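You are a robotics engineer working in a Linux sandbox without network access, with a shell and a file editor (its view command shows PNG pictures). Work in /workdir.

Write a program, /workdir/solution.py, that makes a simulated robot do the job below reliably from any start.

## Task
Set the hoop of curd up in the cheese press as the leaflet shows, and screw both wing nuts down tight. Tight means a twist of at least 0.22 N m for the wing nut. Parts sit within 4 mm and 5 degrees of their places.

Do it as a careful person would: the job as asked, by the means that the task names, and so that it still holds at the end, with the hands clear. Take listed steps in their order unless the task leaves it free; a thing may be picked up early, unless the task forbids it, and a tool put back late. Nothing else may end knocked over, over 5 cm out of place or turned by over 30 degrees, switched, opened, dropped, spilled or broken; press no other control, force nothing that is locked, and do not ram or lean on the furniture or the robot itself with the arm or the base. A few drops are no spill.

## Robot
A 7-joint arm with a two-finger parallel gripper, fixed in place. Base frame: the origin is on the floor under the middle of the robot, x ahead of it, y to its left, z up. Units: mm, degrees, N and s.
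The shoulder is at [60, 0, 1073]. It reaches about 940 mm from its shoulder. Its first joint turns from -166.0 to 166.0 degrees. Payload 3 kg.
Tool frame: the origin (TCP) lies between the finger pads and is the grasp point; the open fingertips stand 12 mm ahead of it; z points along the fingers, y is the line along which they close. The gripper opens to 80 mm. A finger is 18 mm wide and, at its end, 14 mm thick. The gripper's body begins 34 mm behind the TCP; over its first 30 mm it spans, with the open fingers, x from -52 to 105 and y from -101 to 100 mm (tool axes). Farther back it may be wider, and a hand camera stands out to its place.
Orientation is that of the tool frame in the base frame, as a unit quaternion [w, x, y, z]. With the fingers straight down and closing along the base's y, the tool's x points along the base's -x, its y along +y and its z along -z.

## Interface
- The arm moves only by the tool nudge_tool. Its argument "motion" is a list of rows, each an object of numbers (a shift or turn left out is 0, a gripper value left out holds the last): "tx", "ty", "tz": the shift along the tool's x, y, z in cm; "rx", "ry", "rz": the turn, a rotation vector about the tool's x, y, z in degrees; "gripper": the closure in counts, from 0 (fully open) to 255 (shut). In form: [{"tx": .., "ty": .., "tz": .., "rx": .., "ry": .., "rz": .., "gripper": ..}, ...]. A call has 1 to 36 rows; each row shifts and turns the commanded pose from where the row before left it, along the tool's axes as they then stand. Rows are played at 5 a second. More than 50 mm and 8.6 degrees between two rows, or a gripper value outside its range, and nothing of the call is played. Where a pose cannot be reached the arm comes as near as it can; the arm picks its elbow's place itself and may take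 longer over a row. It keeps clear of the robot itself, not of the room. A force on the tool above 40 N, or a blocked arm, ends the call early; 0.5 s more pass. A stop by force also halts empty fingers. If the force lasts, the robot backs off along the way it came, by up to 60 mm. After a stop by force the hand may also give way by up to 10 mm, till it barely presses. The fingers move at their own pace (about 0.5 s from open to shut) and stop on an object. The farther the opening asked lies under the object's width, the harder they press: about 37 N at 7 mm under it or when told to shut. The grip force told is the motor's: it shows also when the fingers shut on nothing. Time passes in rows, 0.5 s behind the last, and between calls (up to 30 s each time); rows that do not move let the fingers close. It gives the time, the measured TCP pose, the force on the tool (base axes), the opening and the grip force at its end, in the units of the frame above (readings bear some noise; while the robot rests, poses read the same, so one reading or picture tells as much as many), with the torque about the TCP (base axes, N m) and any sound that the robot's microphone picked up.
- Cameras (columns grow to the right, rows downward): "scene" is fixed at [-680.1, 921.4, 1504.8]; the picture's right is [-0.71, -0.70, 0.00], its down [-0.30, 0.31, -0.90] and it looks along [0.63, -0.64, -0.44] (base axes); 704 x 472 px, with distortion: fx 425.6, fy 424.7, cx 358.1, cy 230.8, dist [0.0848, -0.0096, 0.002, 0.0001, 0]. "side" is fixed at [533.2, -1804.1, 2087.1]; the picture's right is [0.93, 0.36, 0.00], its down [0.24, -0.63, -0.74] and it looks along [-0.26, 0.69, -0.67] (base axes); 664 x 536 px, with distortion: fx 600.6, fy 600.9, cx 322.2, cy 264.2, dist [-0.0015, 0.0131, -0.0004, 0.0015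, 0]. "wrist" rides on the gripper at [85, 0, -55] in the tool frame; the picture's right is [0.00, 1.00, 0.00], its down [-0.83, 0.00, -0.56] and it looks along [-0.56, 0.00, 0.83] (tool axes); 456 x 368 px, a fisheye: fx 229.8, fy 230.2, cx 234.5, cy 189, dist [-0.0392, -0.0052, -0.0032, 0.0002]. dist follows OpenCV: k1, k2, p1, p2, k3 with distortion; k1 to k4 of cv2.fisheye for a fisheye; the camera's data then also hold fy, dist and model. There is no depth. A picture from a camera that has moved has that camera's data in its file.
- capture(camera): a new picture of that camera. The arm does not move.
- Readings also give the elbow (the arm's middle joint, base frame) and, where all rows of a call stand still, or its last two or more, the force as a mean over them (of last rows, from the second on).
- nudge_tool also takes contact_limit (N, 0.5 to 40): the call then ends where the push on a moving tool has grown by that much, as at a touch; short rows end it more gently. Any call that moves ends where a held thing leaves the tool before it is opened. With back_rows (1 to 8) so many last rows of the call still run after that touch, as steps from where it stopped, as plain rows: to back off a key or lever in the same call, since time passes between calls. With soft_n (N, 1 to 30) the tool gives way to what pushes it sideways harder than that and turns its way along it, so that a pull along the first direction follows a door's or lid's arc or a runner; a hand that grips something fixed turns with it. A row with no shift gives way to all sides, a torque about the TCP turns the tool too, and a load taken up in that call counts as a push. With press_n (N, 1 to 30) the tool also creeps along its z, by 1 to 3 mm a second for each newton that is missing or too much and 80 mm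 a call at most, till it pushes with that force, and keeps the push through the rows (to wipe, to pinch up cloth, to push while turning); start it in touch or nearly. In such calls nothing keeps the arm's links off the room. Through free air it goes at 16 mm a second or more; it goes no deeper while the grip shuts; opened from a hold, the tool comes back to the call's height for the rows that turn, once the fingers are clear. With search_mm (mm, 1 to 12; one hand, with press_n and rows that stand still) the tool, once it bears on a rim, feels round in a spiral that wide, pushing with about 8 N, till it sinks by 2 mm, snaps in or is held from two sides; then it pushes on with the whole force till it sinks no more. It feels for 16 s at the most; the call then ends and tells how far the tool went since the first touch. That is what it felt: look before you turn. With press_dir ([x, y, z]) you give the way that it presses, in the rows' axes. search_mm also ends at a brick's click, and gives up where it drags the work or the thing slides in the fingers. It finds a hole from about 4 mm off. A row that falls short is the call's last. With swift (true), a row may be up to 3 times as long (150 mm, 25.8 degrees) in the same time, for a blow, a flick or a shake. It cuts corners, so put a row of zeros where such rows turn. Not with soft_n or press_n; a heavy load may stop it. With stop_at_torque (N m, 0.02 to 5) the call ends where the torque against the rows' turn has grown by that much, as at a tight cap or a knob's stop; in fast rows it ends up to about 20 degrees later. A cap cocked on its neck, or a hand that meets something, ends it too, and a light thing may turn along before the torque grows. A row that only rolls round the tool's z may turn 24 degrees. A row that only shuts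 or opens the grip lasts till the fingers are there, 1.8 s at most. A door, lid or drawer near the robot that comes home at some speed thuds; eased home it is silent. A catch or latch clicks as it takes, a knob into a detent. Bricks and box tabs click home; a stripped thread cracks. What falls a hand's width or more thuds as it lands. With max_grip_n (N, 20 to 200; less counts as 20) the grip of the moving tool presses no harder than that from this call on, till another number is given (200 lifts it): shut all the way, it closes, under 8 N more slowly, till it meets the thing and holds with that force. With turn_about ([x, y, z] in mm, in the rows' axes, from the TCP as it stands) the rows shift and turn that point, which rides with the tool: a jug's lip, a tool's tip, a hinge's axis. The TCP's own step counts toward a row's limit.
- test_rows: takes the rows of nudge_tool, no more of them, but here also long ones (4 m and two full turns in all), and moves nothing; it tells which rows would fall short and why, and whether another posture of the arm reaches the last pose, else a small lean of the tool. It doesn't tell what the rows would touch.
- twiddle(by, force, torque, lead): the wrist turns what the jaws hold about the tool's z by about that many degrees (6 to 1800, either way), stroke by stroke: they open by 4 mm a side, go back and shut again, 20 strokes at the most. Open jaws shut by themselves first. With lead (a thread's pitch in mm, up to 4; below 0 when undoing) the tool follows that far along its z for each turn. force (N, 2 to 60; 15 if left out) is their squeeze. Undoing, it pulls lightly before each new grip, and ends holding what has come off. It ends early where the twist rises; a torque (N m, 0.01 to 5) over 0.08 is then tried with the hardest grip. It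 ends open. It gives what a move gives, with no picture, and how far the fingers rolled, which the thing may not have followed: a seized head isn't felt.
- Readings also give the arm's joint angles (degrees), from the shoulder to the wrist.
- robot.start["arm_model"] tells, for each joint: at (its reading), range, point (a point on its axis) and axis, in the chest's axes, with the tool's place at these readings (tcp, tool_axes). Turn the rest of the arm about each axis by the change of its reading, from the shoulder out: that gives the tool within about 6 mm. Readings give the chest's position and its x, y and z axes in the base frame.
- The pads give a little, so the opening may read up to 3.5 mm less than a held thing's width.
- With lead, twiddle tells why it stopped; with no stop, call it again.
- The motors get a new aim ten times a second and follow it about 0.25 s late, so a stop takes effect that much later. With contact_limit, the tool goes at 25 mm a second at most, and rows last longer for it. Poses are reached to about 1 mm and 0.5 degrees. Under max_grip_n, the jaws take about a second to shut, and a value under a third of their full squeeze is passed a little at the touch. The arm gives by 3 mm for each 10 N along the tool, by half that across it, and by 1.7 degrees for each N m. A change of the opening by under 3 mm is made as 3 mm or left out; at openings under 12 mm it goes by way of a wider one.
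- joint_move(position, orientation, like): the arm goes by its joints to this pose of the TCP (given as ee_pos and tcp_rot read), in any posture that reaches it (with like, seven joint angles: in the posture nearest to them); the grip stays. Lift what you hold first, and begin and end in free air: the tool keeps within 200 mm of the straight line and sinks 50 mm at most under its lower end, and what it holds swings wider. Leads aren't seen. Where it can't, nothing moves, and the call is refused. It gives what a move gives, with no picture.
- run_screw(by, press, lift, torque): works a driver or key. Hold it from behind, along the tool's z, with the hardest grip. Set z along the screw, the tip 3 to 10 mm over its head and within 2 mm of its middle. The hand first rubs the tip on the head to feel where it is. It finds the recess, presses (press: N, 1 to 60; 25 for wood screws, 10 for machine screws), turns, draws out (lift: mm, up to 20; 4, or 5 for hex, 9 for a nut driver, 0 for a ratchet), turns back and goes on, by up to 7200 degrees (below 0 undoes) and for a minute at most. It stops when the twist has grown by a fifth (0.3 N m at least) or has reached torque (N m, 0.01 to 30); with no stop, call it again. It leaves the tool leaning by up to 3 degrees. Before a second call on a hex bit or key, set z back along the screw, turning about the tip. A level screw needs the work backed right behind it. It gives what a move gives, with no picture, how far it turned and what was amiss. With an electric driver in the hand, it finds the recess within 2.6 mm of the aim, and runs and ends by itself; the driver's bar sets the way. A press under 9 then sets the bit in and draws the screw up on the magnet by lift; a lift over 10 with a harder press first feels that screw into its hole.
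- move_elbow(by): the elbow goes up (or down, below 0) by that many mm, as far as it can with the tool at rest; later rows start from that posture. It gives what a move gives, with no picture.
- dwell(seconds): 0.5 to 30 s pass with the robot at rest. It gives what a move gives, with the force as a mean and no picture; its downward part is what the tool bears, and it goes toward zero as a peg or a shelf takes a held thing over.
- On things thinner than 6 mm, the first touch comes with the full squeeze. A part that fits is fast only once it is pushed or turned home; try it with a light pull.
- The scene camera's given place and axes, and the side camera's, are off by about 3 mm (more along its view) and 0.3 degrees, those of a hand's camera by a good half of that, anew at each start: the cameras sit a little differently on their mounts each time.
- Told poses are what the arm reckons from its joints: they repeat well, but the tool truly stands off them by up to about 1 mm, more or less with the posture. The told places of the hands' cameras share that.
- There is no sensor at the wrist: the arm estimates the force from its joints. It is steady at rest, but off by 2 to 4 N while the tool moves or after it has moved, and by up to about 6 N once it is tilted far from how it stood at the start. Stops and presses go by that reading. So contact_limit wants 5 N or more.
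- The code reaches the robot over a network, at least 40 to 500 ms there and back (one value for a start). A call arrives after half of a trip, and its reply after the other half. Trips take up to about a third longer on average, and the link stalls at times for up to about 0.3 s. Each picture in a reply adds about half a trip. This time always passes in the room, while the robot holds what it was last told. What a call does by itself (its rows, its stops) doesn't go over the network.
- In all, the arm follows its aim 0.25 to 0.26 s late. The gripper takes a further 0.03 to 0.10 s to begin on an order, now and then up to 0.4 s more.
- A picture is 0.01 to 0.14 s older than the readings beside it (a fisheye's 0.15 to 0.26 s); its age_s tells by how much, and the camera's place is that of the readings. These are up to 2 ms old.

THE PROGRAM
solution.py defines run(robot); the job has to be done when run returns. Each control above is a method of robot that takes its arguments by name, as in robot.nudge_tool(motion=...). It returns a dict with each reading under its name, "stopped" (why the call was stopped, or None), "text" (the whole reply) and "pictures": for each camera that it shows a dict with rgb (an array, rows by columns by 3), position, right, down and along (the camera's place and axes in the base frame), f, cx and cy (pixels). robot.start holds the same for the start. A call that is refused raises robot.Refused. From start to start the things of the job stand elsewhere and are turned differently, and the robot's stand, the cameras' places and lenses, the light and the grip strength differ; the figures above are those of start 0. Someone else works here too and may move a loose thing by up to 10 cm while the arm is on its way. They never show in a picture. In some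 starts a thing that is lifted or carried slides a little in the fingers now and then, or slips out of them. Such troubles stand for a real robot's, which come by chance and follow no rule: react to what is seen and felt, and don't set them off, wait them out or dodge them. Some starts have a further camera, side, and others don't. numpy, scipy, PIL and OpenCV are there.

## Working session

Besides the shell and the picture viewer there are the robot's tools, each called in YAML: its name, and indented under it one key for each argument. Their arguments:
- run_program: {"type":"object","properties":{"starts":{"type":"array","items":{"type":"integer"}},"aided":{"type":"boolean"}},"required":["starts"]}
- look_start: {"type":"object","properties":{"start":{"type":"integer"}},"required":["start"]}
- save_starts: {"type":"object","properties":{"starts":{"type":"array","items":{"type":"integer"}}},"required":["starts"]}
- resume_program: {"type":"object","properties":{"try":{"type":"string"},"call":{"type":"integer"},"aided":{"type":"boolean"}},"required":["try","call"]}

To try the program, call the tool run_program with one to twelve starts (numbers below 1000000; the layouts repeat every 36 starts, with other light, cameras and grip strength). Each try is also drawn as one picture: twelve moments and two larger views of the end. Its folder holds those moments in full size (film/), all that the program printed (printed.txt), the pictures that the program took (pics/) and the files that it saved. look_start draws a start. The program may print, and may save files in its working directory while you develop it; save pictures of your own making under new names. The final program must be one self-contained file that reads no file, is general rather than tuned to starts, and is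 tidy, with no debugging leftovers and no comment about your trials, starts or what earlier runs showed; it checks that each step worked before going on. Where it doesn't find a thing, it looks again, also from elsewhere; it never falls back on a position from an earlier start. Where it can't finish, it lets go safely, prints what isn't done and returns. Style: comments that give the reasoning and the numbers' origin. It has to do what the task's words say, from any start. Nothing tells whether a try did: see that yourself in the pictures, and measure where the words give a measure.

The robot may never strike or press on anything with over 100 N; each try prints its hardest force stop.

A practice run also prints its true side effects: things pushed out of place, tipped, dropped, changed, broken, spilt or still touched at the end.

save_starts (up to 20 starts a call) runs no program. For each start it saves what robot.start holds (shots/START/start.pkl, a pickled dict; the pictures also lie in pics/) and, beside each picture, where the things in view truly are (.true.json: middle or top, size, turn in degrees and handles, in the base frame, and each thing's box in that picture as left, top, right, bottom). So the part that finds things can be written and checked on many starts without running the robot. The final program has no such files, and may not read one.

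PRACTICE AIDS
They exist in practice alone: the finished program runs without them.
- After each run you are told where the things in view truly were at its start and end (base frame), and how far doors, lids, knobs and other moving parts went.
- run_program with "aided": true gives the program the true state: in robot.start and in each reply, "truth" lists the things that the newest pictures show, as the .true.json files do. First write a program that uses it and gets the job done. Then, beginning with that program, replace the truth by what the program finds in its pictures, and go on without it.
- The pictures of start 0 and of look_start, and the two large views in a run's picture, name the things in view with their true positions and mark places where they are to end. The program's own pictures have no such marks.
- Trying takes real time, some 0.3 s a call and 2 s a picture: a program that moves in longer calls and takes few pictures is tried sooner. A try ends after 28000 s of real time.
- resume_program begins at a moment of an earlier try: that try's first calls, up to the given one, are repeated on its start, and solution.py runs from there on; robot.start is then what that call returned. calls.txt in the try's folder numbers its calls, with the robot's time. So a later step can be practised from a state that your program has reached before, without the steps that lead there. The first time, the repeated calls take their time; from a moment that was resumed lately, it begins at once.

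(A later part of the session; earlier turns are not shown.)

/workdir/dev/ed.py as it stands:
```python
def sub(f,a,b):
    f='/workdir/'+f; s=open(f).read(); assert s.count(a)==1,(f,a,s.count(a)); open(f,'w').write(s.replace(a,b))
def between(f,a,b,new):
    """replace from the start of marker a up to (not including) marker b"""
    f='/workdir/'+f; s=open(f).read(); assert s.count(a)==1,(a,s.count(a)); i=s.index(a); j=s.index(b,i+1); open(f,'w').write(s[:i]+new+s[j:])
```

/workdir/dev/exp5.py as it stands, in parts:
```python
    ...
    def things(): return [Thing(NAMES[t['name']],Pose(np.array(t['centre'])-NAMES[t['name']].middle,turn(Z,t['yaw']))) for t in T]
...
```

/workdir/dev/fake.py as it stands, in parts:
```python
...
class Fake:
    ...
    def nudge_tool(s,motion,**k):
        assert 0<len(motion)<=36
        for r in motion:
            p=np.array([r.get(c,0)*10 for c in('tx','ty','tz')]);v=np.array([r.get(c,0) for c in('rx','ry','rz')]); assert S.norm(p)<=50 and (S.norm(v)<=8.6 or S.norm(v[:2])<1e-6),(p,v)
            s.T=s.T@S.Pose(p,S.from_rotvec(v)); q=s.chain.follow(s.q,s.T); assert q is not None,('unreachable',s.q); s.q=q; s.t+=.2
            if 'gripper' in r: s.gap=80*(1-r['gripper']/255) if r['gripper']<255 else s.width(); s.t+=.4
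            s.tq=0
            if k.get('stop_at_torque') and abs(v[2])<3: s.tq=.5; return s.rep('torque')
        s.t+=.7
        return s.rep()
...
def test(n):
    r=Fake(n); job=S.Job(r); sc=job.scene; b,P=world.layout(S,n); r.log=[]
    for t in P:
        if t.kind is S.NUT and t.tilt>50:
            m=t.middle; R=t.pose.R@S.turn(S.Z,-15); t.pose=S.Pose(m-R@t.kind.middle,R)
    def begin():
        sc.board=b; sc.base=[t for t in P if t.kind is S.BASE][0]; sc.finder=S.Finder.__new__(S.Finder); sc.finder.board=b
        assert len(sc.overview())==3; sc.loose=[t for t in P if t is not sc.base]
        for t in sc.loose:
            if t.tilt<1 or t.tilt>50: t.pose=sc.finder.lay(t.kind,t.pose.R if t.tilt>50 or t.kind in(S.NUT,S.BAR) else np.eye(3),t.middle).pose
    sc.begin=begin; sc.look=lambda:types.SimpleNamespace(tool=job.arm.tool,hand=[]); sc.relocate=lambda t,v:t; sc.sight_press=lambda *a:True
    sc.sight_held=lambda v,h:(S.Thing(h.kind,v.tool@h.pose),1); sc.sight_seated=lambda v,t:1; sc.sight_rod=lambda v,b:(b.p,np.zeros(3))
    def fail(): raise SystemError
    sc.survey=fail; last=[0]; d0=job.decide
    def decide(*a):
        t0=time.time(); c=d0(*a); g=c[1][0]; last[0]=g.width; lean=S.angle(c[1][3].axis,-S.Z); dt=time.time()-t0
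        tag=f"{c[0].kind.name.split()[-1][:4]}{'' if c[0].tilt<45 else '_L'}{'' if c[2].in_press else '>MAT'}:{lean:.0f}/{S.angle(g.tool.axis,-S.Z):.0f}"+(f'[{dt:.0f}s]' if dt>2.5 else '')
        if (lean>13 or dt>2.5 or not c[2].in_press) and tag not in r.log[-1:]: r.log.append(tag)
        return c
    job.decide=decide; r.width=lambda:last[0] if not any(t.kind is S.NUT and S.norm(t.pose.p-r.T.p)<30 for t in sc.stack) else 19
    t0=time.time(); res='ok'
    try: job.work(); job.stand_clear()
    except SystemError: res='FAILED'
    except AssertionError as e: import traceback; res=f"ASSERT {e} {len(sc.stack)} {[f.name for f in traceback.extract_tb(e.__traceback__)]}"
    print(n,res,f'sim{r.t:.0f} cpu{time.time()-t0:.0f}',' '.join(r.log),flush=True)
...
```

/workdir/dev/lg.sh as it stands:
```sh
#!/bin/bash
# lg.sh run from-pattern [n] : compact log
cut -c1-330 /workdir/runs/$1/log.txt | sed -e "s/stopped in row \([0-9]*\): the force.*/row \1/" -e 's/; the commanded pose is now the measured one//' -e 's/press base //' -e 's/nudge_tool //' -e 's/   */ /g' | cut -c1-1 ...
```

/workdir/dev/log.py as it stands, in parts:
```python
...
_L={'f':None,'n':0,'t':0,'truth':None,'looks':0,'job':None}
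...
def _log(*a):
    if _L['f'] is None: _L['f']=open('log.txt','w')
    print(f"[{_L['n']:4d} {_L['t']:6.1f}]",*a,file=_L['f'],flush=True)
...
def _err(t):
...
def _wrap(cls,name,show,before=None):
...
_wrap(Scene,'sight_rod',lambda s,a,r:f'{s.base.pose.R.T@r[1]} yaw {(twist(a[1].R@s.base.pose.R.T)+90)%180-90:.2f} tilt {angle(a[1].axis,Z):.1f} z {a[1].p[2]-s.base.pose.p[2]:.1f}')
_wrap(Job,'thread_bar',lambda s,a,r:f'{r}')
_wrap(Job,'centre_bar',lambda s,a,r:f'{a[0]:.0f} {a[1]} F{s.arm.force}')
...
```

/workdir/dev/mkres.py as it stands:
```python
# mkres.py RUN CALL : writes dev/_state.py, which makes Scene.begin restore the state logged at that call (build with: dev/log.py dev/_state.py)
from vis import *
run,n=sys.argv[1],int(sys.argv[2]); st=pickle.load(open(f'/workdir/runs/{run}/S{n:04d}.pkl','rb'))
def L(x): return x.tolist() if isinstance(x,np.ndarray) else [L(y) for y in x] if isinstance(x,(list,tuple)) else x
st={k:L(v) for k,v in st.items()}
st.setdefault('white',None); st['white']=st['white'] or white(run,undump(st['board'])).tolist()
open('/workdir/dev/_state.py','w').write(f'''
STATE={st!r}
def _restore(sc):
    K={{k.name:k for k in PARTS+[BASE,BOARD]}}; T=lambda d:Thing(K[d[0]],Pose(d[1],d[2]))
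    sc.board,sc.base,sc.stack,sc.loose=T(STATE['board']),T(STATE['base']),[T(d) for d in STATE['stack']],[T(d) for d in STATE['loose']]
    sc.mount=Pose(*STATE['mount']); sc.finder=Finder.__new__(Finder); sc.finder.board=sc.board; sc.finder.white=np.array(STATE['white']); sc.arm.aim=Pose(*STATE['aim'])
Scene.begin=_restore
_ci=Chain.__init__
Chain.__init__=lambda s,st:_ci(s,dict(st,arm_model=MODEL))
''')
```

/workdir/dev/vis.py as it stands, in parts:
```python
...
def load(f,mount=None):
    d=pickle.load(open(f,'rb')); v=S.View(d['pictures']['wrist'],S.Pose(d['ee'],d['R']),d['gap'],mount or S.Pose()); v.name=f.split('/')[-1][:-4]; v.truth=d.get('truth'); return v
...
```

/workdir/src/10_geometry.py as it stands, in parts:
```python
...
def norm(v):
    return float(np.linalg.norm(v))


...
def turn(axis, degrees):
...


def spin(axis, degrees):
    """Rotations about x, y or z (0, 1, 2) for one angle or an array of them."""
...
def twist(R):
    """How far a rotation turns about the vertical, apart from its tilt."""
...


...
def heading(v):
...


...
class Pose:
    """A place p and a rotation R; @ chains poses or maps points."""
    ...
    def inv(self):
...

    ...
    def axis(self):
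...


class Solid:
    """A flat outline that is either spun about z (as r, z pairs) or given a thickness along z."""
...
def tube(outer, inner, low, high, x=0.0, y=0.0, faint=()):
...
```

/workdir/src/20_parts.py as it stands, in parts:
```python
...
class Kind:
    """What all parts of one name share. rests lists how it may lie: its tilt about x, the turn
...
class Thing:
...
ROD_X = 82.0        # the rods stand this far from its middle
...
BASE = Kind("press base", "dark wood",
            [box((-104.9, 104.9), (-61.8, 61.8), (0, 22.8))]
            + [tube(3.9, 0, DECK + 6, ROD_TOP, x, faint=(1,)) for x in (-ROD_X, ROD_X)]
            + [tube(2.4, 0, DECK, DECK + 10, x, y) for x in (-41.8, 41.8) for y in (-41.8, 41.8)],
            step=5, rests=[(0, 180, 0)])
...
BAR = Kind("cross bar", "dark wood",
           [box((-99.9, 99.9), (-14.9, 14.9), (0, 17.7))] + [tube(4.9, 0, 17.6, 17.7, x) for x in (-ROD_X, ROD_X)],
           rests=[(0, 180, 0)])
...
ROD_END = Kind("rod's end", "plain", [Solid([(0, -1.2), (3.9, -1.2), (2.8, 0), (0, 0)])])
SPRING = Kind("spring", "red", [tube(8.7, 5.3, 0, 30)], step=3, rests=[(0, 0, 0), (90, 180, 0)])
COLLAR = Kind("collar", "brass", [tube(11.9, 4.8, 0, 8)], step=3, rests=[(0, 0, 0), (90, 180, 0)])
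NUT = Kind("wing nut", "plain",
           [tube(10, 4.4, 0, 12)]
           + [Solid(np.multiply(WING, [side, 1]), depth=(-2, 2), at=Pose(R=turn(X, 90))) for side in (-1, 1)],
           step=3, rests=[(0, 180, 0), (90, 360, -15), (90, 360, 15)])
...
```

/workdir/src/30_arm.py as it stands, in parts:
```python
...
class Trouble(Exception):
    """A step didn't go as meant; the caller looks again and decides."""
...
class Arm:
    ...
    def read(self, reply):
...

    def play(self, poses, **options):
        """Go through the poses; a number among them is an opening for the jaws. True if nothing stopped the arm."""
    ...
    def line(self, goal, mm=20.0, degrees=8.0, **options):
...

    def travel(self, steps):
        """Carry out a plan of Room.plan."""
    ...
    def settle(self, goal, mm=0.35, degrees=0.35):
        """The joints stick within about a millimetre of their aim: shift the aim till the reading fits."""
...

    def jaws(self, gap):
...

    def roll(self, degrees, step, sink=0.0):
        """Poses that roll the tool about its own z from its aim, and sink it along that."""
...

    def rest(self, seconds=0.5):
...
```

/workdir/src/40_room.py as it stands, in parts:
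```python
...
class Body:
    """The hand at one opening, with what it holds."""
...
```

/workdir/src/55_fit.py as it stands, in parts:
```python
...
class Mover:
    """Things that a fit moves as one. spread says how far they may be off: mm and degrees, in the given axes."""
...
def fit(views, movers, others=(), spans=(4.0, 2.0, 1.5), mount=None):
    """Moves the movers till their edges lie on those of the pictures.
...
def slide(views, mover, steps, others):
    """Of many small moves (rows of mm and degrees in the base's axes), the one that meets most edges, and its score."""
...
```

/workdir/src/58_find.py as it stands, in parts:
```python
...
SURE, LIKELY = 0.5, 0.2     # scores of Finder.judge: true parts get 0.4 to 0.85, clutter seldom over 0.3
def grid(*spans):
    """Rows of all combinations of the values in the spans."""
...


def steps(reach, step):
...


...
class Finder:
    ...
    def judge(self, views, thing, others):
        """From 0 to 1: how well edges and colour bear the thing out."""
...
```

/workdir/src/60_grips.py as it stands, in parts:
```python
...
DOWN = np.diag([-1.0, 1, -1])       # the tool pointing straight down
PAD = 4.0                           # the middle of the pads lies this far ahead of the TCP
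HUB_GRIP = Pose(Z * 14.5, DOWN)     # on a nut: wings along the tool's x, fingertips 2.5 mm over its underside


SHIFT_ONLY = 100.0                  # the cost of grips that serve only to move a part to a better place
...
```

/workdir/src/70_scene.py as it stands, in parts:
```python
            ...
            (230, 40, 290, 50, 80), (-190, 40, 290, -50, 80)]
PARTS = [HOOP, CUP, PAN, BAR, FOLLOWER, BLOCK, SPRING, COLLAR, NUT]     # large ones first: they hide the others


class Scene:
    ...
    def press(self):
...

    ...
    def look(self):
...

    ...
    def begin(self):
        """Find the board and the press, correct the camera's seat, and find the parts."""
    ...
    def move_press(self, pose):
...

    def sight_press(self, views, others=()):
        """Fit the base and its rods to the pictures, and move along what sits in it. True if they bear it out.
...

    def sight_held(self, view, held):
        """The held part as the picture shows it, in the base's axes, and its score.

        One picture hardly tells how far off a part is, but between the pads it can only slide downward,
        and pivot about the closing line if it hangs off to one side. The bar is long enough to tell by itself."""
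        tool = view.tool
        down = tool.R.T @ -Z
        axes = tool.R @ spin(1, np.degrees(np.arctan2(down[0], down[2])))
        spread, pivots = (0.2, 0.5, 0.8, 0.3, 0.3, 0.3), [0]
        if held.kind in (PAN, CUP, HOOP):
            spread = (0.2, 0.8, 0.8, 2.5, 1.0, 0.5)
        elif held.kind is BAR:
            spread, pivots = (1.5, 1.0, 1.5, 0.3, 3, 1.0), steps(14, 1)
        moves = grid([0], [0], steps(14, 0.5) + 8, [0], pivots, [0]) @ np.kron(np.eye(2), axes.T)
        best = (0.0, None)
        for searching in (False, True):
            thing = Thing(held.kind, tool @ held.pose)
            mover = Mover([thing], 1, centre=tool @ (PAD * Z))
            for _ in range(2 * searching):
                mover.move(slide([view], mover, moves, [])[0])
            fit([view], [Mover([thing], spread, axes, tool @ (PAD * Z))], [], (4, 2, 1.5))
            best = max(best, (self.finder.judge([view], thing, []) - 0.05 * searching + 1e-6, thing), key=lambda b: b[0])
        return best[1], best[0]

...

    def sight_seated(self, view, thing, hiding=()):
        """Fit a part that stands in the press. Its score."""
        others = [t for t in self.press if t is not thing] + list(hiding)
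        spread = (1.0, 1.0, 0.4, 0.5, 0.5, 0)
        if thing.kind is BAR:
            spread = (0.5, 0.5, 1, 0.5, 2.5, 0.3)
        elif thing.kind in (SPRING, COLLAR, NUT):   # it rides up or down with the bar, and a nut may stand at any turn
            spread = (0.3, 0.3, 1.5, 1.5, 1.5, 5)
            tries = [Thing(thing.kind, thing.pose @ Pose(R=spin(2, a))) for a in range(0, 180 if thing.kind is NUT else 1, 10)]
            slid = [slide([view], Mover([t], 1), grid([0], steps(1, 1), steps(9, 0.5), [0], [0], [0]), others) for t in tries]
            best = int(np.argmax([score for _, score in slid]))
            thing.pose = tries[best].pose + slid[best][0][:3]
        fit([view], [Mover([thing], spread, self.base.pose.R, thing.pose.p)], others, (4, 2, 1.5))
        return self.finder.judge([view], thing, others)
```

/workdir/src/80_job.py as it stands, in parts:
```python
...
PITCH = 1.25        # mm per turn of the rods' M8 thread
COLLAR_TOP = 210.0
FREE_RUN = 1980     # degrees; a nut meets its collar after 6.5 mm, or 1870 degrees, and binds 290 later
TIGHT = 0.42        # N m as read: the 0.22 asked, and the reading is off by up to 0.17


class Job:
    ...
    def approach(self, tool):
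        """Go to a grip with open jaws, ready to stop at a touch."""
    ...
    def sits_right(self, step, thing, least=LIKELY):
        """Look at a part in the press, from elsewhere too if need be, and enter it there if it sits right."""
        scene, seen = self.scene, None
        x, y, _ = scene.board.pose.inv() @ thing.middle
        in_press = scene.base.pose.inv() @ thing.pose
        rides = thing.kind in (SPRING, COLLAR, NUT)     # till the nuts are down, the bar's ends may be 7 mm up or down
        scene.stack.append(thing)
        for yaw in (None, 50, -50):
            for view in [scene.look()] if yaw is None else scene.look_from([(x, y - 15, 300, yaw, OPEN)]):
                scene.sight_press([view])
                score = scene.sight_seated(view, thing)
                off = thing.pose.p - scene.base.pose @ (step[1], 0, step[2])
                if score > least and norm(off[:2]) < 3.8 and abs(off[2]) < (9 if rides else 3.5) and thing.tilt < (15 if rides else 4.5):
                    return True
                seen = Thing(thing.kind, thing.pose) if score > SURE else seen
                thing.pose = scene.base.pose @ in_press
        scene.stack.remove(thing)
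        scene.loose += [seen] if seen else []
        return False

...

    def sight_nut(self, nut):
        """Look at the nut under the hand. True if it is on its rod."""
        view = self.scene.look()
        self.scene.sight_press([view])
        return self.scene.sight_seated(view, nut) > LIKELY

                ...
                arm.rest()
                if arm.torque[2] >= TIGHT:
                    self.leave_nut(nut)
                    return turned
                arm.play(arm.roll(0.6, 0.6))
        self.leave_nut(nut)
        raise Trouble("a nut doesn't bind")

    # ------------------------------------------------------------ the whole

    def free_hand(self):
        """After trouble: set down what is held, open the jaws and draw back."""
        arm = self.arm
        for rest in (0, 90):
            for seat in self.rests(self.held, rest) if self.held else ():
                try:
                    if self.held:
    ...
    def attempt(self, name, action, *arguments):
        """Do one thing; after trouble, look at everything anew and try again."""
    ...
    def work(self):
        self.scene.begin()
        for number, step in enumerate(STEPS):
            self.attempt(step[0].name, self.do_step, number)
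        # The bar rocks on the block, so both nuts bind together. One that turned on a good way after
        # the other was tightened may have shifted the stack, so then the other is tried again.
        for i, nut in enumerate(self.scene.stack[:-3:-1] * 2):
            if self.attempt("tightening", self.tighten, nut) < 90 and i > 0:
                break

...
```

```bash
cd /workdir/dev; cat > /tmp/e1.py <<'EOF'
import sys; sys.path.insert(0,'/workdir/dev')
from ed import *
sub('src/20_parts.py','''SPRING = Kind("spring", "red", [tube(8.7, 5.3, 0, 30)], step=3, rests=[(0, 0, 0), (90, 180, 0)])''',
'''SPRING = Kind("spring", "red", [Solid([(5.3, 1.7), (7, 0), (8.8, 1.7), (8.8, 28.3), (7, 30), (5.3, 28.3)], faint=(1, 4))],
              step=3, rests=[(0, 0, 0), (90, 180, 0)])''')
sub('src/60_grips.py','''HUB_GRIP = Pose(Z * 14.5, DOWN)     # on a nut: wings along the tool's x, fingertips 2.5 mm over its underside

''','''HUB_GRIP = Pose(Z * 16, DOWN)       # on a nut: wings along the tool's x, fingertips 4 mm over its underside''')
s=open('/workdir/src/70_scene.py').read()
i=s.index('    def sight_seated')
s=s[:i]+'''    def sight_seated(self, views, thing):
        """Fit a part that stands in the press. Its score.

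        What is on a rod rides up or down with the bar. One picture confuses that with a shift toward the
        camera, so the part is then held to the rod's axis."""
        others = [t for t in self.press if t is not thing]
        spread = (1.0, 1.0, 0.4, 0.5, 0.5, 0)
        if thing.kind is BAR:
            spread = (0.5, 0.5, 1, 0.5, 2.5, 0.3)
        elif thing.kind in RIDERS:
            free = 0.3 if len(views) == 1 else 2.0
            spread, aside = (free, free, 1.5, 1.5, 1.5, 5), steps(2 * free, 1)
            x, _, z = self.base.pose.inv() @ thing.pose.p
            tries = [Thing(thing.kind, self.base.pose @ Pose((np.sign(x) * ROD_X, 0, z), spin(2, a)))
                     for a in range(0, 180 if thing.kind is NUT else 1, 10)]
            slid = [slide(views, Mover([t], 1), grid(aside, aside, steps(9, 0.5), [0], [0], [0]), others) for t in tries]
            best = int(np.argmax([score for _, score in slid]))
            thing.pose = tries[best].pose + slid[best][0][:3]
        fit(views, [Mover([thing], spread, self.base.pose.R, thing.pose.p)], others, (4, 2, 1.5))
        return self.finder.judge(views, thing, others)
'''
open('/workdir/src/70_scene.py','w').write(s)
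sub('src/70_scene.py','''they hide the others
''','''they hide the others
RIDERS = (SPRING, COLLAR, NUT)
''')
sub('src/80_job.py','rides = thing.kind in (SPRING, COLLAR, NUT)     # till','rides = thing.kind in RIDERS    # till')
sub('src/80_job.py','score = scene.sight_seated(view, thing)','score = scene.sight_seated([view], thing)')
between('src/80_job.py','    def sight_nut(self, nut):','    # ------------------------------------------------------------ the whole','''    def hover_nut(self, nut, lead=0):
        """Go over a nut on its rod, turned ahead of it by some degrees. Returns the pose to grip it at."""
        arm, room = self.arm, self.scene.room()
        tools = [Pose(nut.pose.p, spin(2, heading(nut.pose.R[:, 0]) - lead + a)) @ HUB_GRIP for a in (0, 180)]
        plans = [(plan[1][6], tool, plan[0]) for tool in tools
                 for plan in [room.plan(arm.q, arm.aim, [tool + Z * 45, tool], Body(arm.gap))] if plan]
        if not plans:
            raise Trouble("no way to a nut on its rod")
        _, tool, plan = min(plans, key=lambda p: abs(p[0] - arm.q[6]))
        arm.travel(plan)
        return tool

    def sight_nut(self, nut):
        """Look at a nut from two opposite sides, so that the camera's errors cancel. True if it is on its rod."""
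        arm, scene = self.arm, self.scene
        if norm(arm.aim.p - Z * 45 - nut.pose @ HUB_GRIP.p) > 10:
            self.hover_nut(nut)
        arm.jaws(40)
        views = [scene.look()]
        arm.play(arm.roll(np.clip(180 if arm.q[6] < -45 else -180, -190 - arm.q[6], 100 - arm.q[6]), 22.5))
        views.append(scene.look())
        scene.sight_press(views)
        return scene.sight_seated(views, nut) > LIKELY

    def grip_nut(self, nut, gap, lead=0):
        """Close the jaws round the hub of a nut that has just been sighted, down to an opening."""
        tool = self.hover_nut(nut, lead)
        self.approach(tool)
        self.arm.settle(tool)
        self.arm.jaws(gap)

    def wind(self, degrees, step, gap):
        """Turn the nut between the jaws, with a change of grip after each half turn. Tells how far, if the twist stopped it."""
        arm, turned = self.arm, 0.0
        while turned < degrees - 1:
            if arm.q[6] > 45:   # the wrist's last joint ends at 119 degrees; at 58 mm the jaws pass the wings
                back = arm.roll(-180, 22.5)
                arm.play([58] + back + [back[-1], gap])
            if not 15 < arm.gap < 30:
                raise Trouble("the hand lost the nut")
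            stroke, before = min(degrees - turned, 36 * step, 70 - arm.q[6]), arm.tool
            # The stop goes by the twist's growth within one call, so its level is checked too.
            if not arm.play(arm.roll(stroke, step, PITCH * stroke / 360), stop_at_torque=0.3) or arm.torque[2] > 0.27:
                return turned + (10 - twist(arm.tool.R @ before.R.T)) % 360 - 10
            turned += stroke
        return None

    def leave_nut(self, nut):
        arm = self.arm
        nut.pose = arm.tool @ HUB_GRIP.inv()
        arm.jaws(40)
        arm.line(arm.aim + Z * 45, mm=10)

    def run_down(self, nut):
        """Spin a nut down to its collar by count, and check by its height that it has taken the thread."""
        for _ in range(6):
            if not self.sight_nut(nut):
                self.scene.stack.remove(nut)
                raise Trouble("the nut isn't on its rod")
            over = (self.scene.base.pose.inv() @ nut.pose.p)[2] - COLLAR_TOP
            if over < 1.8:
                return
            self.grip_nut(nut, 0)
            self.wind((over - 0.5) / PITCH * 360 if nut in self.spun else FREE_RUN - 180, 22.5, 0)
            self.spun.append(nut)
            self.leave_nut(nut)
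        raise Trouble("the nut doesn't take the thread")

    def tighten(self, nut):
        """Turn a nut slowly by its wings till the twist reads tight. Tells how far it was turned.

        The jaws stay just clear of the hub, whose slipping in the pads would read like a tight nut. The
        nut binds hard, and from 0.55 N m the press would turn on the mat; hence the small last steps."""
        arm, turned = self.arm, 0.0
        if not self.sight_nut(nut):
            raise Trouble("a nut can't be seen on its rod")
        self.grip_nut(nut, WING_GAP, 30)
        while turned < 1800:
            stopped_at = self.wind(360, 2.0, WING_GAP)
            turned += 360 if stopped_at is None else stopped_at + 5
            for _ in range(0 if stopped_at is None else 8):
                arm.rest()
                if arm.torque[2] >= TIGHT:
                    self.leave_nut(nut)
                    return turned
                arm.play(arm.roll(0.6, 0.6))
        self.leave_nut(nut)
        raise Trouble("a nut doesn't bind")

''')
sub('src/80_job.py','''TIGHT = 0.42 ''','''WING_GAP = 22.0     # the hub is 20 mm wide; at this opening the wings bear on the fingers after 42 degrees
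TIGHT = 0.42 ''')
sub('src/80_job.py','''        for i, nut in enumerate(self.scene.stack[:-3:-1] * 2):
            if self.attempt("tightening", self.tighten, nut) < 90 and i > 0:''','''        for i, nut in enumerate(sorted(self.scene.stack[-2:], key=lambda t: -t.pose.p[2]) * 2):
            if self.attempt("tightening", self.tighten, nut) < 45 and i > 0:''')
sub('dev/fake.py',"sc.sight_seated=lambda v,t:1;","sc.sight_seated=lambda v,t:1;")
EOF
python3 /tmp/e1.py; sed -n 1,12p ../src/60_grips.py; export OMP_NUM_THREADS=1 OPENBLAS_NUM_THREADS=1; python3 fake.py 0 27; ls ../runs/018_start63/S*; ls ../runs/018_start72/S* | tail -3; cat build.py
```

```text
# ---------------------------------------------------------------- grips and seats

DOWN = np.diag([-1.0, 1, -1])       # the tool pointing straight down
PAD = 4.0                           # the middle of the pads lies this far ahead of the TCP
HUB_GRIP = Pose(Z * 16, DOWN)       # on a nut: wings along the tool's x, fingertips 4 mm over its underside
SHIFT_ONLY = 100.0                  # the cost of grips that serve only to move a part to a better place


class Grip:
    """The tool's pose in a part's axes, and the part's pose in the tool's once the pads have squared it.
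0 ok sim526 cpu10 bar>MAT:0/0 bar:14/14 spri:20/20 JM
27 ok sim583 cpu7 bar>MAT:0/0 bar:14/14 spri_L:40/130 JM nut>MAT:20/20 JM JM
../runs/018_start63/S0012.pkl
../runs/018_start63/S0031.pkl
../runs/018_start63/S0054.pkl
../runs/018_start63/S0075.pkl
../runs/018_start63/S0098.pkl
../runs/018_start63/S0121.pkl
../runs/018_start63/S0148.pkl
../runs/018_start63/S0173.pkl
../runs/018_start63/S0198.pkl
../runs/018_start63/S0221.pkl
../runs/018_start63/S0241.pkl
../runs/018_start63/S0294.pkl
../runs/018_start72/S0245.pkl
../runs/018_start72/S0270.pkl
../runs/018_start72/S0332.pkl
import sys,glob,pickle
"""build.py [extra files...] : concatenates src/*.py (+ extras) into solution.py"""
s=''.join(open(f).read() for f in sorted(glob.glob('/workdir/src/*.py')))
for f in sys.argv[1:]:
    t=open(f).read()
    if 'MODEL' in t and 'MODEL=' not in s: s+='\nMODEL='+repr(pickle.load(open('/workdir/shots/0/start.pkl','rb'))['arm_model'])+'\n'
    s+=t
open('/workdir/solution.py','w').write(s)
```

```bash
cd /workdir/dev; python3 - <<'EOF'
from ed import *
sub('src/60_grips.py','''over its underside
SHIFT''','''over its underside
SHIFT''') 
EOF
cat > x_break.py <<'EOF'

_work=Job.work
def _w(s):
    _work(s); arm=s.arm
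    for nut in s.scene.stack[-1:]:
        s.sight_nut(nut); s.grip_nut(nut,WING_GAP,-34); out=[]; R0=arm.tool.R
        for i in range(36):
            arm.play(arm.roll(-0.5,0.5)); arm.rest(); out.append(f"{twist(arm.tool.R@R0.T):.1f}:{arm.torque[2]:.2f}")
        _log('UNDO',' '.join(out[:18])); _log('UNDO',' '.join(out[18:])); s.leave_nut(nut); s.sight_nut(nut)
Job.work=_w
EOF
python3 mkres.py 018_start63 241; cd ..; python3 dev/build.py dev/log.py dev/_state.py dev/x_break.py
```

```text
(no output)
```

resume_program:
  try: "018_start63"
  call: 241
  aided: true

```text
start 63: the program ran to its end; ended at 1119 s after 489 calls; force stops 0; side effects: none; picture: runs/024_start63/film.png
truly, at the start (base frame, mm): press base middle [599.0, 262.0, 862.0], turned -45.0 degrees; drip pan middle [496.0, 414.0, 760.0], turned -45.0 degrees; drain cup middle [412.0, 301.0, 766.0], turned -45.0 degrees; cheese hoop middle [333.0, 436.0, 797.0], turned 17.0 degrees; follower disc middle [826.0, 100.0, 772.0], turned -45.0 degrees; pusher block middle [773.0, -7.0, 770.0], turned 79.0 degrees; cross bar middle [529.0, 135.0, 761.0], turned -45.0 degrees; press spring middle [887.0, 163.0, 749.0], turned 138.0 degrees; brass collar middle [652.0, 103.0, 768.0], turned -45.0 degrees; press spring middle [740.0, -84.0, 755.0], turned -64.0 degrees; brass collar middle [691.0, 64.0, 768.0], turned -45.0 degrees; wing nut middle [642.0, 22.0, 764.0], turned -45.0 degrees; wing nut middle [906.0, 75.0, 752.0], turned -97.0 degrees; parts board middle [571.0, 234.0, 755.0], turned -45.0 degrees; leaflet middle [715.0, 473.0, 873.0], turned -47.0 degrees
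truly, at the end (base frame, mm): press base middle [598.0, 262.0, 862.0], turned -45.0 degrees; drip pan middle [597.0, 262.0, 785.0], turned 77.0 degrees; drain cup middle [598.0, 261.0, 794.0], turned 149.0 degrees; cheese hoop middle [598.0, 261.0, 830.0], turned 18.0 degrees; follower disc middle [598.0, 262.0, 865.0], turned -29.0 degrees; pusher block middle [598.0, 262.0, 887.0], turned 81.0 degrees; cross bar middle [598.0, 262.0, 914.0], turned -45.0 degrees; press spring middle [657.0, 205.0, 938.0], turned -2.0 degrees; brass collar middle [657.0, 205.0, 957.0], turned -64.0 degrees; press spring middle [539.0, 320.0, 937.0], turned -63.0 degrees; brass collar middle [540.0, 320.0, 956.0], turned -48.0 degrees; wing nut middle [540.0, 320.0, 972.0], turned -82.0 degrees; wing nut middle [657.0, 205.0, 973.0], turned -65.0 degrees; parts board middle [571.0, 234.0, 755.0], turned -45.0 degrees
```

```bash
cd /workdir; cat > dev/tl.sh <<'EOF'
#!/bin/bash
# tl.sh RUN : compact log of the nut phase
grep -E "wind|rest T|tighten|sight_seated.*wing|UNDO|TROUBLE|Error|start_thread" /workdir/runs/$1/log.txt | sed -e 's/   */ /g' -e 's/np.float64//' -e 's/\(\.[0-9][0-9]\)[0-9]*/\1/g' -e 's/wing nut //' -e 's/sight_seated/see/' | awk '/rest T/{gsub(/.*, /,""); gsub(/\].*/,""); printf " %s",$0; next} {printf "\n%s", substr($0,1,/UNDO/?260:115)}'; echo
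EOF
chmod +x dev/tl.sh; dev/tl.sh 024_start63
```

```text
[ 14 365.9] start_thread T[0.07, 0.0, 0.22] F[ 0. -3.8 -2. ] q7 78.7 held [-0.1 -0.4 13.6] 
[ 19 370.6] see score 0.67 tilt1.7/0 err[-0.2 -1.3 -1.7] dyaw-0.3 in press [ 82.1 -0.6 215.1] 
[ 25 376.1] see score 0.39 tilt1.5/0 err[-0.3 0.4 -0.4] dyaw2.1 in press [ 82.3 0.3 216.3] 
[ 42 414.5] wind (1800, 22.5, 0) -> 766.77 T[-0.02, 0.1, 0.24] F[1. 0.3 0.3] gap 19.0 q7 -54.6 
[ 50 422.2] see score 0.51 tilt0.9/0 err[-0.6 -0.3 -0.6] dyaw1.1 in press [ 82.7 -0.5 213. ] 
[ 65 464.9] wind ((721.73), 22.5, 0) -> None T[0.13, -0.12, 0.12] F[-0.8 -1.2 0.9] gap 19.0 q7 -62.1 
[ 73 472.9] see score 0.43 tilt0.3/0 err[-1.1 -0.3 -1.2] dyaw0.3 in press [ 81.8 -0.1 210.5] 
[ 109 533.3] start_thread T[0.12, 0.08, 0.12] F[ 1.1 -5.3 -0.5] q7 97.6 held [ 0.1 0.3 15.3] 
[ 114 538.4] see score 0.60 tilt1.5/0 err[-0.8 -1.1 -1.7] dyaw0.3 in press [-82.1 -0.4 215. ] 
[ 120 543.8] see score 0.44 tilt0.1/0 err[-0.1 -0.1 -0.7] dyaw1.3 in press [-81.8 -1. 216. ] 
[ 130 556.2] wind (1800, 22.5, 0) -> 127.12 T[0.1, 0.25, 0.28] F[ 1.8 -0.6 1.4] gap 19.0 q7 44.7 
[ 138 564.1] see score 0.39 tilt1.2/0 err[-0.7 -0.8 -0.3] dyaw0.2 in press [-81.8 0.5 215.5] 
[ 157 618.3] wind ((1432.23), 22.5, 0) -> None T[0.1, 0.06, 0.2] F[-0.6 -4.4 0.8] gap 19.0 q7 36.8 
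[ 165 626.2] see score 0.43 tilt1.3/0 err[-0.8 -0.5 -0.2] dyaw1.4 in press [-82.5 0.5 210.2] 
[ 172 635.1] see score 0.42 tilt0.5/0 err[-0.7 -0.7 -1.8] dyaw0.2 in press [ 81.9 0.1 209.9] 
[ 189 702.3] wind (360, 2.0, 22.0) -> None T[-0.13, 0.0, 0.02] F[1.4 0.2 1.3] gap 22.6 q7 -14.0 
[ 197 753.4] wind (360, 2.0, 22.0) -> None T[0.05, -0.03, 0.27] F[-0.2 -0.8 1.1] gap 21.8 q7 -14.1 
[ 201 778.9] wind (360, 2.0, 22.0) -> 180.75 T[0.09, -0.07, 0.44] F[-0.2 -0.9 1.2] gap 22.6 q7 -13.3  0.89
[ 204 782.6] tighten 905.75 
[ 211 790.4] see score 0.38 tilt1.1/0 err[-0.8 -0.1 -0.1] dyaw-0.4 in press [-82.4 0.3 210.3] 
[ 219 802.7] wind (360, 2.0, 22.0) -> 19.59 T[-0.03, 0.12, 0.11] F[ 0.1 -0.3 1.2] gap 23.3 q7 -86.0  0.11 0.04 -0.02 -0.05 -0.04 0.01 0.02 0.13
[ 237 828.2] wind (360, 2.0, 22.0) -> 79.90 T[0.01, -0.1, 0.17] F[ 0.3 -0.5 0.8] gap 22.6 q7 -5.3  0.17 0.22 0.16 0.14 0.1 0.11 0.18 0.19
[ 254 845.4] wind (360, 2.0, 22.0) -> 10.45 T[0.03, 0.2, 0.21] F[0.5 0.3 1.4] gap 22.8 q7 9.4  0.22 0.13 0.09 0.12 0.12 0.1 0.09 0.12
[ 273 874.1] wind (360, 2.0, 22.0) -> 60.87 T[0.06, -0.09, 0.16] F[-0.1 -0.6 2.8] gap 21.6 q7 -100.0  0.16 0.17 0.16 0.17 0.15 0.11 0.27 0.26
[ 291 898.5] wind (360, 2.0, 22.0) -> 80.66 T[0.06, 0.18, 0.35] F[ 1. -1.6 1.3] gap 19.7 q7 -18.9  0.15 0.13 0.11 0.05 0.0 0.09 0.08 0.04
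[ 308 914.9] wind (360, 2.0, 22.0) -> 8.40 T[-0.04, -0.04, 0.11] F[ 0.1 -0.4 1.1] gap 22.8 q7 -6.6  0.11 0.06 0.07 0.04 0.03 0.11 0.15 0.17
[ 325 941.4] wind (360, 2.0, 22.0) -> 71.66 T[0.25, -0.02, 0.43] F[ 1. -2.1 2.4] gap 20.4 q7 67.1  0.38 0.3 0.3 0.32 0.28 0.29 0.27 0.28
[ 343 964.8] wind (360, 2.0, 22.0) -> 21.82 T[0.35, 0.09, 0.38] F[ 0. -1.7 1.9] gap 20.4 q7 -80.3  0.37 0.33 0.32 0.33 0.29 0.32 0.3 0.3
[ 360 984.9] wind (360, 2.0, 22.0) -> 38.23 T[0.11, -0.1, 0.44] F[-0.1 -0.4 1.5] gap 20.6 q7 -39.4  0.44
[ 363 988.7] tighten 436.63 
[ 370 995.4] see score 0.53 tilt1.1/0 err[-1.2 0.3 -0.3] dyaw-1.2 in press [ 82.3 -1. 208.3] 
[ 380 1011.5] wind (360, 2.0, 22.0) -> 11.87 T[0.08, -0.08, 0.72] F[ 1.2 -3.3 1.5] gap 20.6 q7 -17.3  0.12 0.19 0.34 0.82
[ 389 1021.3] tighten 16.87 
[ 396 1028.0] see score 0.54 tilt1.4/0 err[-0.8 -0.7 -0.1] dyaw-0.9 in press [-82.2 -0.1 209.3] 
[ 480 1108.3] UNDO 0.0:0.14 0.5:0.14 1.0:0.18 1.4:0.12 2.3:0.13 2.8:0.16 3.3:0.08 3.8:0.06 4.2:0.08 4.9:0.10 5.3:0.01 5.8:-0.09 6.3:-0.08 6.8:-0.04 7.4:-0.06 7.8:-0.03 8.3:0.02 8.8:0.00
[ 480 1108.3] UNDO 9.3:0.03 9.6:-0.02 10.2:-0.12 10.6:-0.12 11.1:-0.22 11.5:-0.21 12.0:-0.20 12.5:-0.19 13.1:-0.17 13.5:-0.15 14.0:-0.16 14.4:-0.15 14.8:-0.16 15.5:-0.14 15.9:-0.16 16.4:-0.14 16.9:-0.16 17.4:-0.16
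[ 488 1116.2] see score 0.47 tilt1.1/0 err[-0.9 -0.3 -1.2] dyaw-0.9 in press [-82.6 -0. 208.8] 
```

```bash
cd /workdir/dev; python3 - <<'EOF'
from ed import *
sub('dev/mkres.py',"st=pickle.load(open(f'/workdir/runs/{run}/S{n:04d}.pkl','rb'))","""f=f'/workdir/runs/{run}/S{n:04d}.pkl'
if os.path.exists(f): st=pickle.load(open(f,'rb'))
else: d=pickle.load(open(f.replace('/S','/L'),'rb')); st=dict(d['state'],aim=(d['ee'],d['R']),white=pickle.load(open(sorted(glob.glob(f'/workdir/runs/{run}/S*.pkl'))[0],'rb'))['white'])""")
EOF
ls ../runs/024_start63/L03[89]*; grep -n "" ../runs/024_start63/calls.txt | sed -n '630,640p' | cut -c1-120
cat > x_spin.py <<'EOF'

def _w(s):
    s.scene.begin(); arm=s.arm; sc=s.scene
    nut=sc.stack[-1]
    s.sight_nut(nut); s.grip_nut(nut,WING_GAP,30); R0=arm.tool.R
    def ang(): return -twist(arm.tool.R@R0.T)
    def yaw():
        v=sc.look(); b=Thing(BASE,sc.base.pose); m=Mover([b],1,centre=nut.pose.p)
        mv,score=slide([v],m,grid(steps(3,1),steps(3,1),[0],[0],[0],steps(20,0.25)),sc.stack)
        return f"yaw {mv} {score:.2f} true {[t['yaw'] for t in _L['truth'] if t['name']=='press base']}"
    for k in range(24):
        if arm.q[6]>60:
            back=arm.roll(-180,22.5); arm.play([58]+back+[back[-1],WING_GAP])
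        t0=arm.torque[2]; ok=arm.play(arm.roll(20,2.0,0.07),stop_at_torque=0.45); t1=arm.torque[2]; arm.rest(); out=[]
        _log('UNDO stroke',f'{ang():.1f} from {t0} to {t1} rest {arm.torque[2]} ok {ok} gap {arm.gap}')
        if not ok:
            for i in range(6):
                arm.play(arm.roll(0.6,0.6)); arm.rest(); out.append(arm.torque[2])
            _log('UNDO steps',f'{ang():.1f}',out,yaw())
            if max(out)>0.65: break
        arm.play(arm.roll(-2,2))
    for k in range(3):
        out=[]
        for i in range(5):
            arm.play(arm.roll(0.6,0.6)); arm.rest(); out.append(arm.torque[2])
        _log('UNDO more',f'{ang():.1f}',out,yaw(),arm.force,arm.gap)
    s.leave_nut(nut)
Job.work=_w
EOF
```

```text
../runs/024_start63/L0393.pkl
../runs/024_start63/L0396.pkl
630:630 1021.3 s nudge_tool
631:631 1023.1 s nudge_tool
632:632 1023.9 s nudge_tool
633:633 1024.9 s dwell
634:634 1025.0 s capture
635:635 1027.0 s nudge_tool
636:636 1028.0 s dwell
637:637 1028.1 s capture
638:638 1031.5 s nudge_tool
639:639 1034.0 s nudge_tool
640:640 1034.8 s nudge_tool
```

```bash
cd /workdir/dev; python3 mkres.py 024_start63 396; cd ..; python3 dev/build.py dev/log.py dev/_state.py dev/x_spin.py
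```

```text
(no output)
```

resume_program:
  try: "024_start63"
  call: 636
  aided: true

```text
start 63: the program ran to its end; ended at 1096 s after 69 calls; force stops 0; side effects: none; picture: runs/025_start63/film.png
truly, at the start (base frame, mm): press base middle [599.0, 262.0, 862.0], turned -45.0 degrees; drip pan middle [496.0, 414.0, 760.0], turned -45.0 degrees; drain cup middle [412.0, 301.0, 766.0], turned -45.0 degrees; cheese hoop middle [333.0, 436.0, 797.0], turned 17.0 degrees; follower disc middle [826.0, 100.0, 772.0], turned -45.0 degrees; pusher block middle [773.0, -7.0, 770.0], turned 79.0 degrees; cross bar middle [529.0, 135.0, 761.0], turned -45.0 degrees; press spring middle [887.0, 163.0, 749.0], turned 138.0 degrees; brass collar middle [652.0, 103.0, 768.0], turned -45.0 degrees; press spring middle [740.0, -84.0, 755.0], turned -64.0 degrees; brass collar middle [691.0, 64.0, 768.0], turned -45.0 degrees; wing nut middle [642.0, 22.0, 764.0], turned -45.0 degrees; wing nut middle [906.0, 75.0, 752.0], turned -97.0 degrees; parts board middle [571.0, 234.0, 755.0], turned -45.0 degrees; leaflet middle [715.0, 473.0, 873.0], turned -47.0 degrees
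truly, at the end (base frame, mm): press base middle [611.0, 280.0, 862.0], turned -59.0 degrees; drip pan middle [609.0, 279.0, 785.0], turned 63.0 degrees; drain cup middle [610.0, 279.0, 794.0], turned 135.0 degrees; cheese hoop middle [611.0, 278.0, 830.0], turned 4.0 degrees; follower disc middle [611.0, 279.0, 865.0], turned -43.0 degrees; pusher block middle [610.0, 279.0, 887.0], turned 67.0 degrees; cross bar middle [611.0, 280.0, 914.0], turned -59.0 degrees; press spring middle [654.0, 210.0, 938.0], turned -17.0 degrees; brass collar middle [654.0, 210.0, 957.0], turned -79.0 degrees; press spring middle [568.0, 350.0, 937.0], turned -77.0 degrees; wing nut middle [568.0, 350.0, 972.0], turned -96.0 degrees; wing nut middle [654.0, 210.0, 973.0], turned -88.0 degrees; parts board middle [571.0, 234.0, 755.0], turned -45.0 degrees
```

```bash
cd /workdir; grep UNDO runs/025_start63/log.txt | sed -e 's/np.float64//g' -e 's/[()]//g' -e 's/   */ /g' | cut -c1-200
```

```text
[ 16 1046.9] UNDO stroke 13.5 from -0.01 to 0.48 rest 0.95 ok False gap 21.4
[ 30 1059.1] UNDO steps 18.7 [1.07, 1.3, 0.03, -0.03, -0.02, 0.05] yaw [-1. 3. 0. 0. 0. -6.8] 0.61 true [-51.0]
[ 42 1070.2] UNDO more 20.2 [0.06, 0.1, 0.76, 0.7, 0.81] yaw [-1. 3. 0. 0. 0. -8.] 0.61 true [-53.0] [-4.1 0.9 1.6] 21.1
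[ 54 1080.6] UNDO more 23.3 [0.95, 0.86, 0.86, 0.96, 0.99] yaw [ 0. 3. 0. 0. 0. -10.2] 0.50 true [-55.0] [-4.7 1.8 1.8] 21.1
[ 66 1091.0] UNDO more 26.3 [0.86, 0.83, 0.82, 1.03, 0.75] yaw [ 1. 3. 0. 0. 0. -14.2] 0.41 true [-59.0] [-4.6 4.1 2.3] 20.9
```

```bash
cd /workdir/dev; cat > /tmp/e2.py <<'EOF'
import sys; sys.path.insert(0,'/workdir/dev')
from ed import *
between('src/80_job.py','    def tighten(self, nut):','    # ------------------------------------------------------------ the whole','''    def tighten(self, nut):
        """Turn a nut slowly by its wings till it binds hard. Tells how far it was turned.

        The jaws stay just clear of the hub, whose slipping in the pads would read like a tight nut. From
        about 0.9 N m the whole press turns on the mat; hence the small last steps, and the watch on it."""
        arm, scene, turned = self.arm, self.scene, 0.0
        if not self.sight_nut(nut):
            raise Trouble("a nut can't be seen on its rod")
        self.grip_nut(nut, WING_GAP, 30)
        press = scene.base.pose
        while turned < 1800:
            stroke = 12 if arm.torque[2] > 0.3 else 72
            stopped_at = self.wind(stroke, 2.0, WING_GAP)
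            turned += stroke if stopped_at is None else stopped_at + 3
            for _ in range(1 if stopped_at is None else 6):
                arm.play(arm.roll(0.6, 0.6) + [])
                if arm.torque[2] >= TIGHT:
                    break
            if arm.torque[2] > 0.3:
                scene.follow_press(scene.look(), nut.pose.p)
                if arm.torque[2] >= TIGHT or twist(press.R @ scene.base.pose.R.T) > 2.5:
                    self.leave_nut(nut)
                    return turned
        self.leave_nut(nut)
        raise Trouble("a nut doesn't bind")

''')
sub('src/80_job.py','''            for _ in range(1 if stopped_at is None else 6):
                arm.play(arm.roll(0.6, 0.6) + [])
                if arm.torque[2] >= TIGHT:
                    break
''','''            for _ in range(0 if stopped_at is None else 6):
                arm.rest()
                if arm.torque[2] >= TIGHT:
                    break
                arm.play(arm.roll(0.6, 0.6))
''')
sub('src/80_job.py','''            # The stop goes by the twist's growth within one call, so its level is checked too.
            if not arm.play(arm.roll(stroke, step, PITCH * stroke / 360), stop_at_torque=0.3) or arm.torque[2] > 0.27:
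''','''            growth = max(0.15, BINDING - arm.torque[2])     # the stop counts from the reading at the call's start
            if not arm.play(arm.roll(stroke, step, PITCH * stroke / 360), stop_at_torque=growth) or arm.torque[2] > BINDING:
''')
sub('src/80_job.py','''TIGHT = 0.42        # N m as read: the 0.22 asked, and the reading is off by up to 0.17
''','''BINDING = 0.45      # N m as read; a nut that is still pressing the stack together reads up to this
TIGHT = 0.6         # only one that has bound hard reads this, and with the reading's error of 0.2 it is well over 0.22
''')
sub('src/70_scene.py','''    def sight_held(self''','''    def follow_press(self, view, rod):
        """Find out whether the press has turned on the mat about the rod in the hand, and enter that."""
        mover = Mover([Thing(BASE, self.base.pose)], 1, centre=rod)
        move, score = slide([view], mover, grid(steps(3, 1), steps(3, 1), [0], [0], [0], steps(20, 0.25)), self.stack)
        if score > 0.35 and move[5] < -1:
            mover.move(move)
            self.move_press(mover.things[0].pose)

    def sight_held(self''')
sub('dev/fake.py',"sc.sight_seated=lambda v,t:1;","sc.sight_seated=lambda v,t:1; sc.follow_press=lambda *a:None;")
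sub('dev/fake.py',"s.tq=.5;","s.tq=.7;")
sub('dev/log.py',"_wrap(Job,'thread_bar'","_wrap(Scene,'follow_press',lambda s,a,r:f'T{s.arm.torque[2]} {_err(s.base)}')\n_wrap(Job,'thread_bar'")
EOF
python3 /tmp/e2.py; export OMP_NUM_THREADS=1 OPENBLAS_NUM_THREADS=1; python3 fake.py 0
```

```text
0 ok sim526 cpu10 bar>MAT:0/0 bar:14/14 spri:20/20 JM
```

```bash
cd /workdir; dev/lg.sh 018_start47 begin 14; echo ...; dev/lg.sh 018_start47 "done collar" 200 | grep -vE "sight_press|sight_held|lower|JM|joint_move" | tail -n +10 | head -50 | cut -c1-130
```

```text
[ 12 13.8] begin mount [-0.7 1.9 -0.3 -3.6 -0.2 -1.3] base tilt0.0/0 err[ 0.7 -1.2 -0.6] dyaw0.1
 hoop tilt0.7/0 err[ 1. 0.7 -1. ]
 drain cup tilt0.8/0 err[ 0.4 -0.4 -1.7]
 drip pan tilt0.0/0 err[ 0.2 -1.9 0.2]
 cross bar tilt0.0/0 err[ 0. -0.9 -0.7] dyaw-0.0
 follower tilt1.0/0 err[-0.2 -1.7 0.2]
 pusher block tilt0.0/0 err[-0.1 -1.9 -0.7]
 spring tilt0.0/0 err[ 0.7 -1.8 -0.2]
 spring tilt0.0/0 err[-0. -2. -0.2]
 collar tilt0.0/0 err[ 0.2 -2.1 -0.6]
 collar tilt0.0/0 err[-0.1 -2. -0.4]
 wing nut tilt0.0/0 err[ 0.1 -2.9 -0.7] dyaw-1.0
 wing nut tilt86.8/90 err[ -4.2 -11.6 -0.1] cpu11.4
[ 12 13.8] decide drip pan tilt0 at[-179.2 74.6 8.5] lean12 pitch12 cost0.0 gap21 press=True steps1 
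...
[ 251 393.4] relocate wing nut tilt0.0/0 err[-0.1 -0.9 -0.7] dyaw-0.3 moved 2.0 
[ 255 400.1] pick gap 18.7 F[ 0.6 0.4 -0.1] 
[ 259 409.9] {'contact_limit': 6} STOP row 11
[ 262 413.6] decide wing nut tilt0 at[-199.2 -65.2 11.6] lean0 pitch0 cost0.0 gap37 press=True steps1 
[ 266 417.3] relocate wing nut tilt0.0/0 err[-0.2 -0.6 -0.5] dyaw-0.6 moved 0.3 
[ 270 423.6] pick gap 19.1 F[ 1.1 -1.5 -1.8] 
[ 280 435.4] {'contact_limit': 6} STOP row 5
[ 281 439.5] start_thread T[0.14, 0.07, 0.02] F[ 3. 3. -4.6] q7 98.5 held [ 0.4 1.1 13.7] 
[ 286 444.7] sight_seated score 0.68 wing nut tilt2.0/0 err[ 1.7 -3.4 -3.7] dyaw0.4 in press [ 81.9 -1.6 213.2] 
[ 286 444.7] put_in ==== done wing nut cpu2.7
[ 292 455.6] sight_seated score 0.56 wing nut tilt2.2/0 err[-2.2 -0.6 -1.8] dyaw0.2 in press [ 81.1 -0.5 215.1] 
[ 296 461.5] grip_nut F[1.6 2.5 1.6] gap 19.1 q[ 45. 25. 1. 97. 0. 58. -99.] 
[ 317 528.8] wind (1800, 22.5) -> None T[0.14, 0.1, 0.02] F[ 0.7 -0.1 -1.2] gap 22.2 q7 -94.1 
[ 321 532.7] sight_seated score 0.60 wing nut tilt0.1/0 err[-2.5 0.1 -2.6] dyaw-0.0 in press [ 82.3 0. 208.3] 
[ 321 532.7] decide TROUBLE no way to grip the wing nut
[ 321 532.7] pick TROUBLE no way to grip the wing nut
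[ 321 532.7] put_in TROUBLE no way to grip the wing nut
[ 334 549.0] survey 
 wing nut tilt89.2/90 err[-0.3 -1.2 -0.4] cpu5.0
[ 334 549.0] decide wing nut tilt89 at[355.5 -82.3 -2.2] lean24 pitch65 cost118.6 gap63 press=False steps1 
[ 338 560.4] relocate wing nut tilt90.0/90 err[-2.1 -0.1 -0.6] moved 2.1 
[ 343 568.0] pick gap 44.9 F[ 1. -1.1 -2.2] 
[ 347 578.8] {'contact_limit': 6} STOP row 11
[ 350 582.5] decide wing nut tilt0 at[-199.4 -65.8 11.6] lean0 pitch0 cost0.0 gap37 press=True steps1 
[ 354 588.2] relocate wing nut tilt0.0/0 err[-1.4 -1.7 -0.7] dyaw0.1 moved 3.6 
[ 359 595.3] pick gap 19.1 F[ 1.1 -0.1 -0.3] 
[ 365 603.7] {'contact_limit': 6} STOP row 6
[ 366 608.8] start_thread T[-0.18, 0.56, 0.04] F[ 6.4 -5.7 -0.9] q7 48.6 held [ 0. 1.3 15.6] 
[ 371 613.9] sight_seated score 0.28 wing nut tilt0.4/0 err[ 2.2 -7.5 -9.9] dyaw2.7 in press [-88.3 2.7 206.7] 
[ 375 620.2] sight_seated score 0.47 wing nut tilt2.6/0 err[-0.2 -3.1 3.6] dyaw1.7 in press [-86.5 1.6 220.2] 
[ 379 625.9] sight_seated score 0.26 wing nut tilt0.5/0 err[ 2.3 -6.7 -8.6] dyaw-19.1 in press [-86.8 1.3 208. ] 
[ 379 625.9] sits_right False 
[ 379 625.9] put_in TROUBLE the wing nut doesn't sit right
[ 392 641.4] survey 
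 wing nut tilt89.6/0 err[-160.5 -125.9 -230.3] cpu3.4
[ 392 641.4] decide wing nut tilt90 at[ 58.2 -167.4 -2.1] lean25 pitch65 cost118.6 gap63 press=False steps3 
[ 398 655.1] relocate None cpu2.5
[ 410 671.1] survey 
 wing nut tilt91.3/0 err[-161.5 -125.2 -230.3] cpu3.6
[ 410 671.1] decide TROUBLE no way to grip the wing nut
[ 410 671.1] pick TROUBLE no way to grip the wing nut
[ 410 671.1] put_in TROUBLE no way to grip the wing nut
[ 423 689.5] survey 
 wing nut tilt89.9/0 err[-162. -124.7 -230.3] cpu4.2
[ 423 689.5] decide wing nut tilt90 at[ 56.3 -167.6 -2.1] lean25 pitch65 cost118.6 gap63 press=False steps3 
[ 429 703.1] relocate None cpu2.5
[ 441 719.4] survey 
 wing nut tilt91.7/0 err[-165.3 -121.6 -230.3] cpu4.3
[ 441 719.4] decide TROUBLE no way to grip the wing nut
[ 441 719.4] pick TROUBLE no way to grip the wing nut
```

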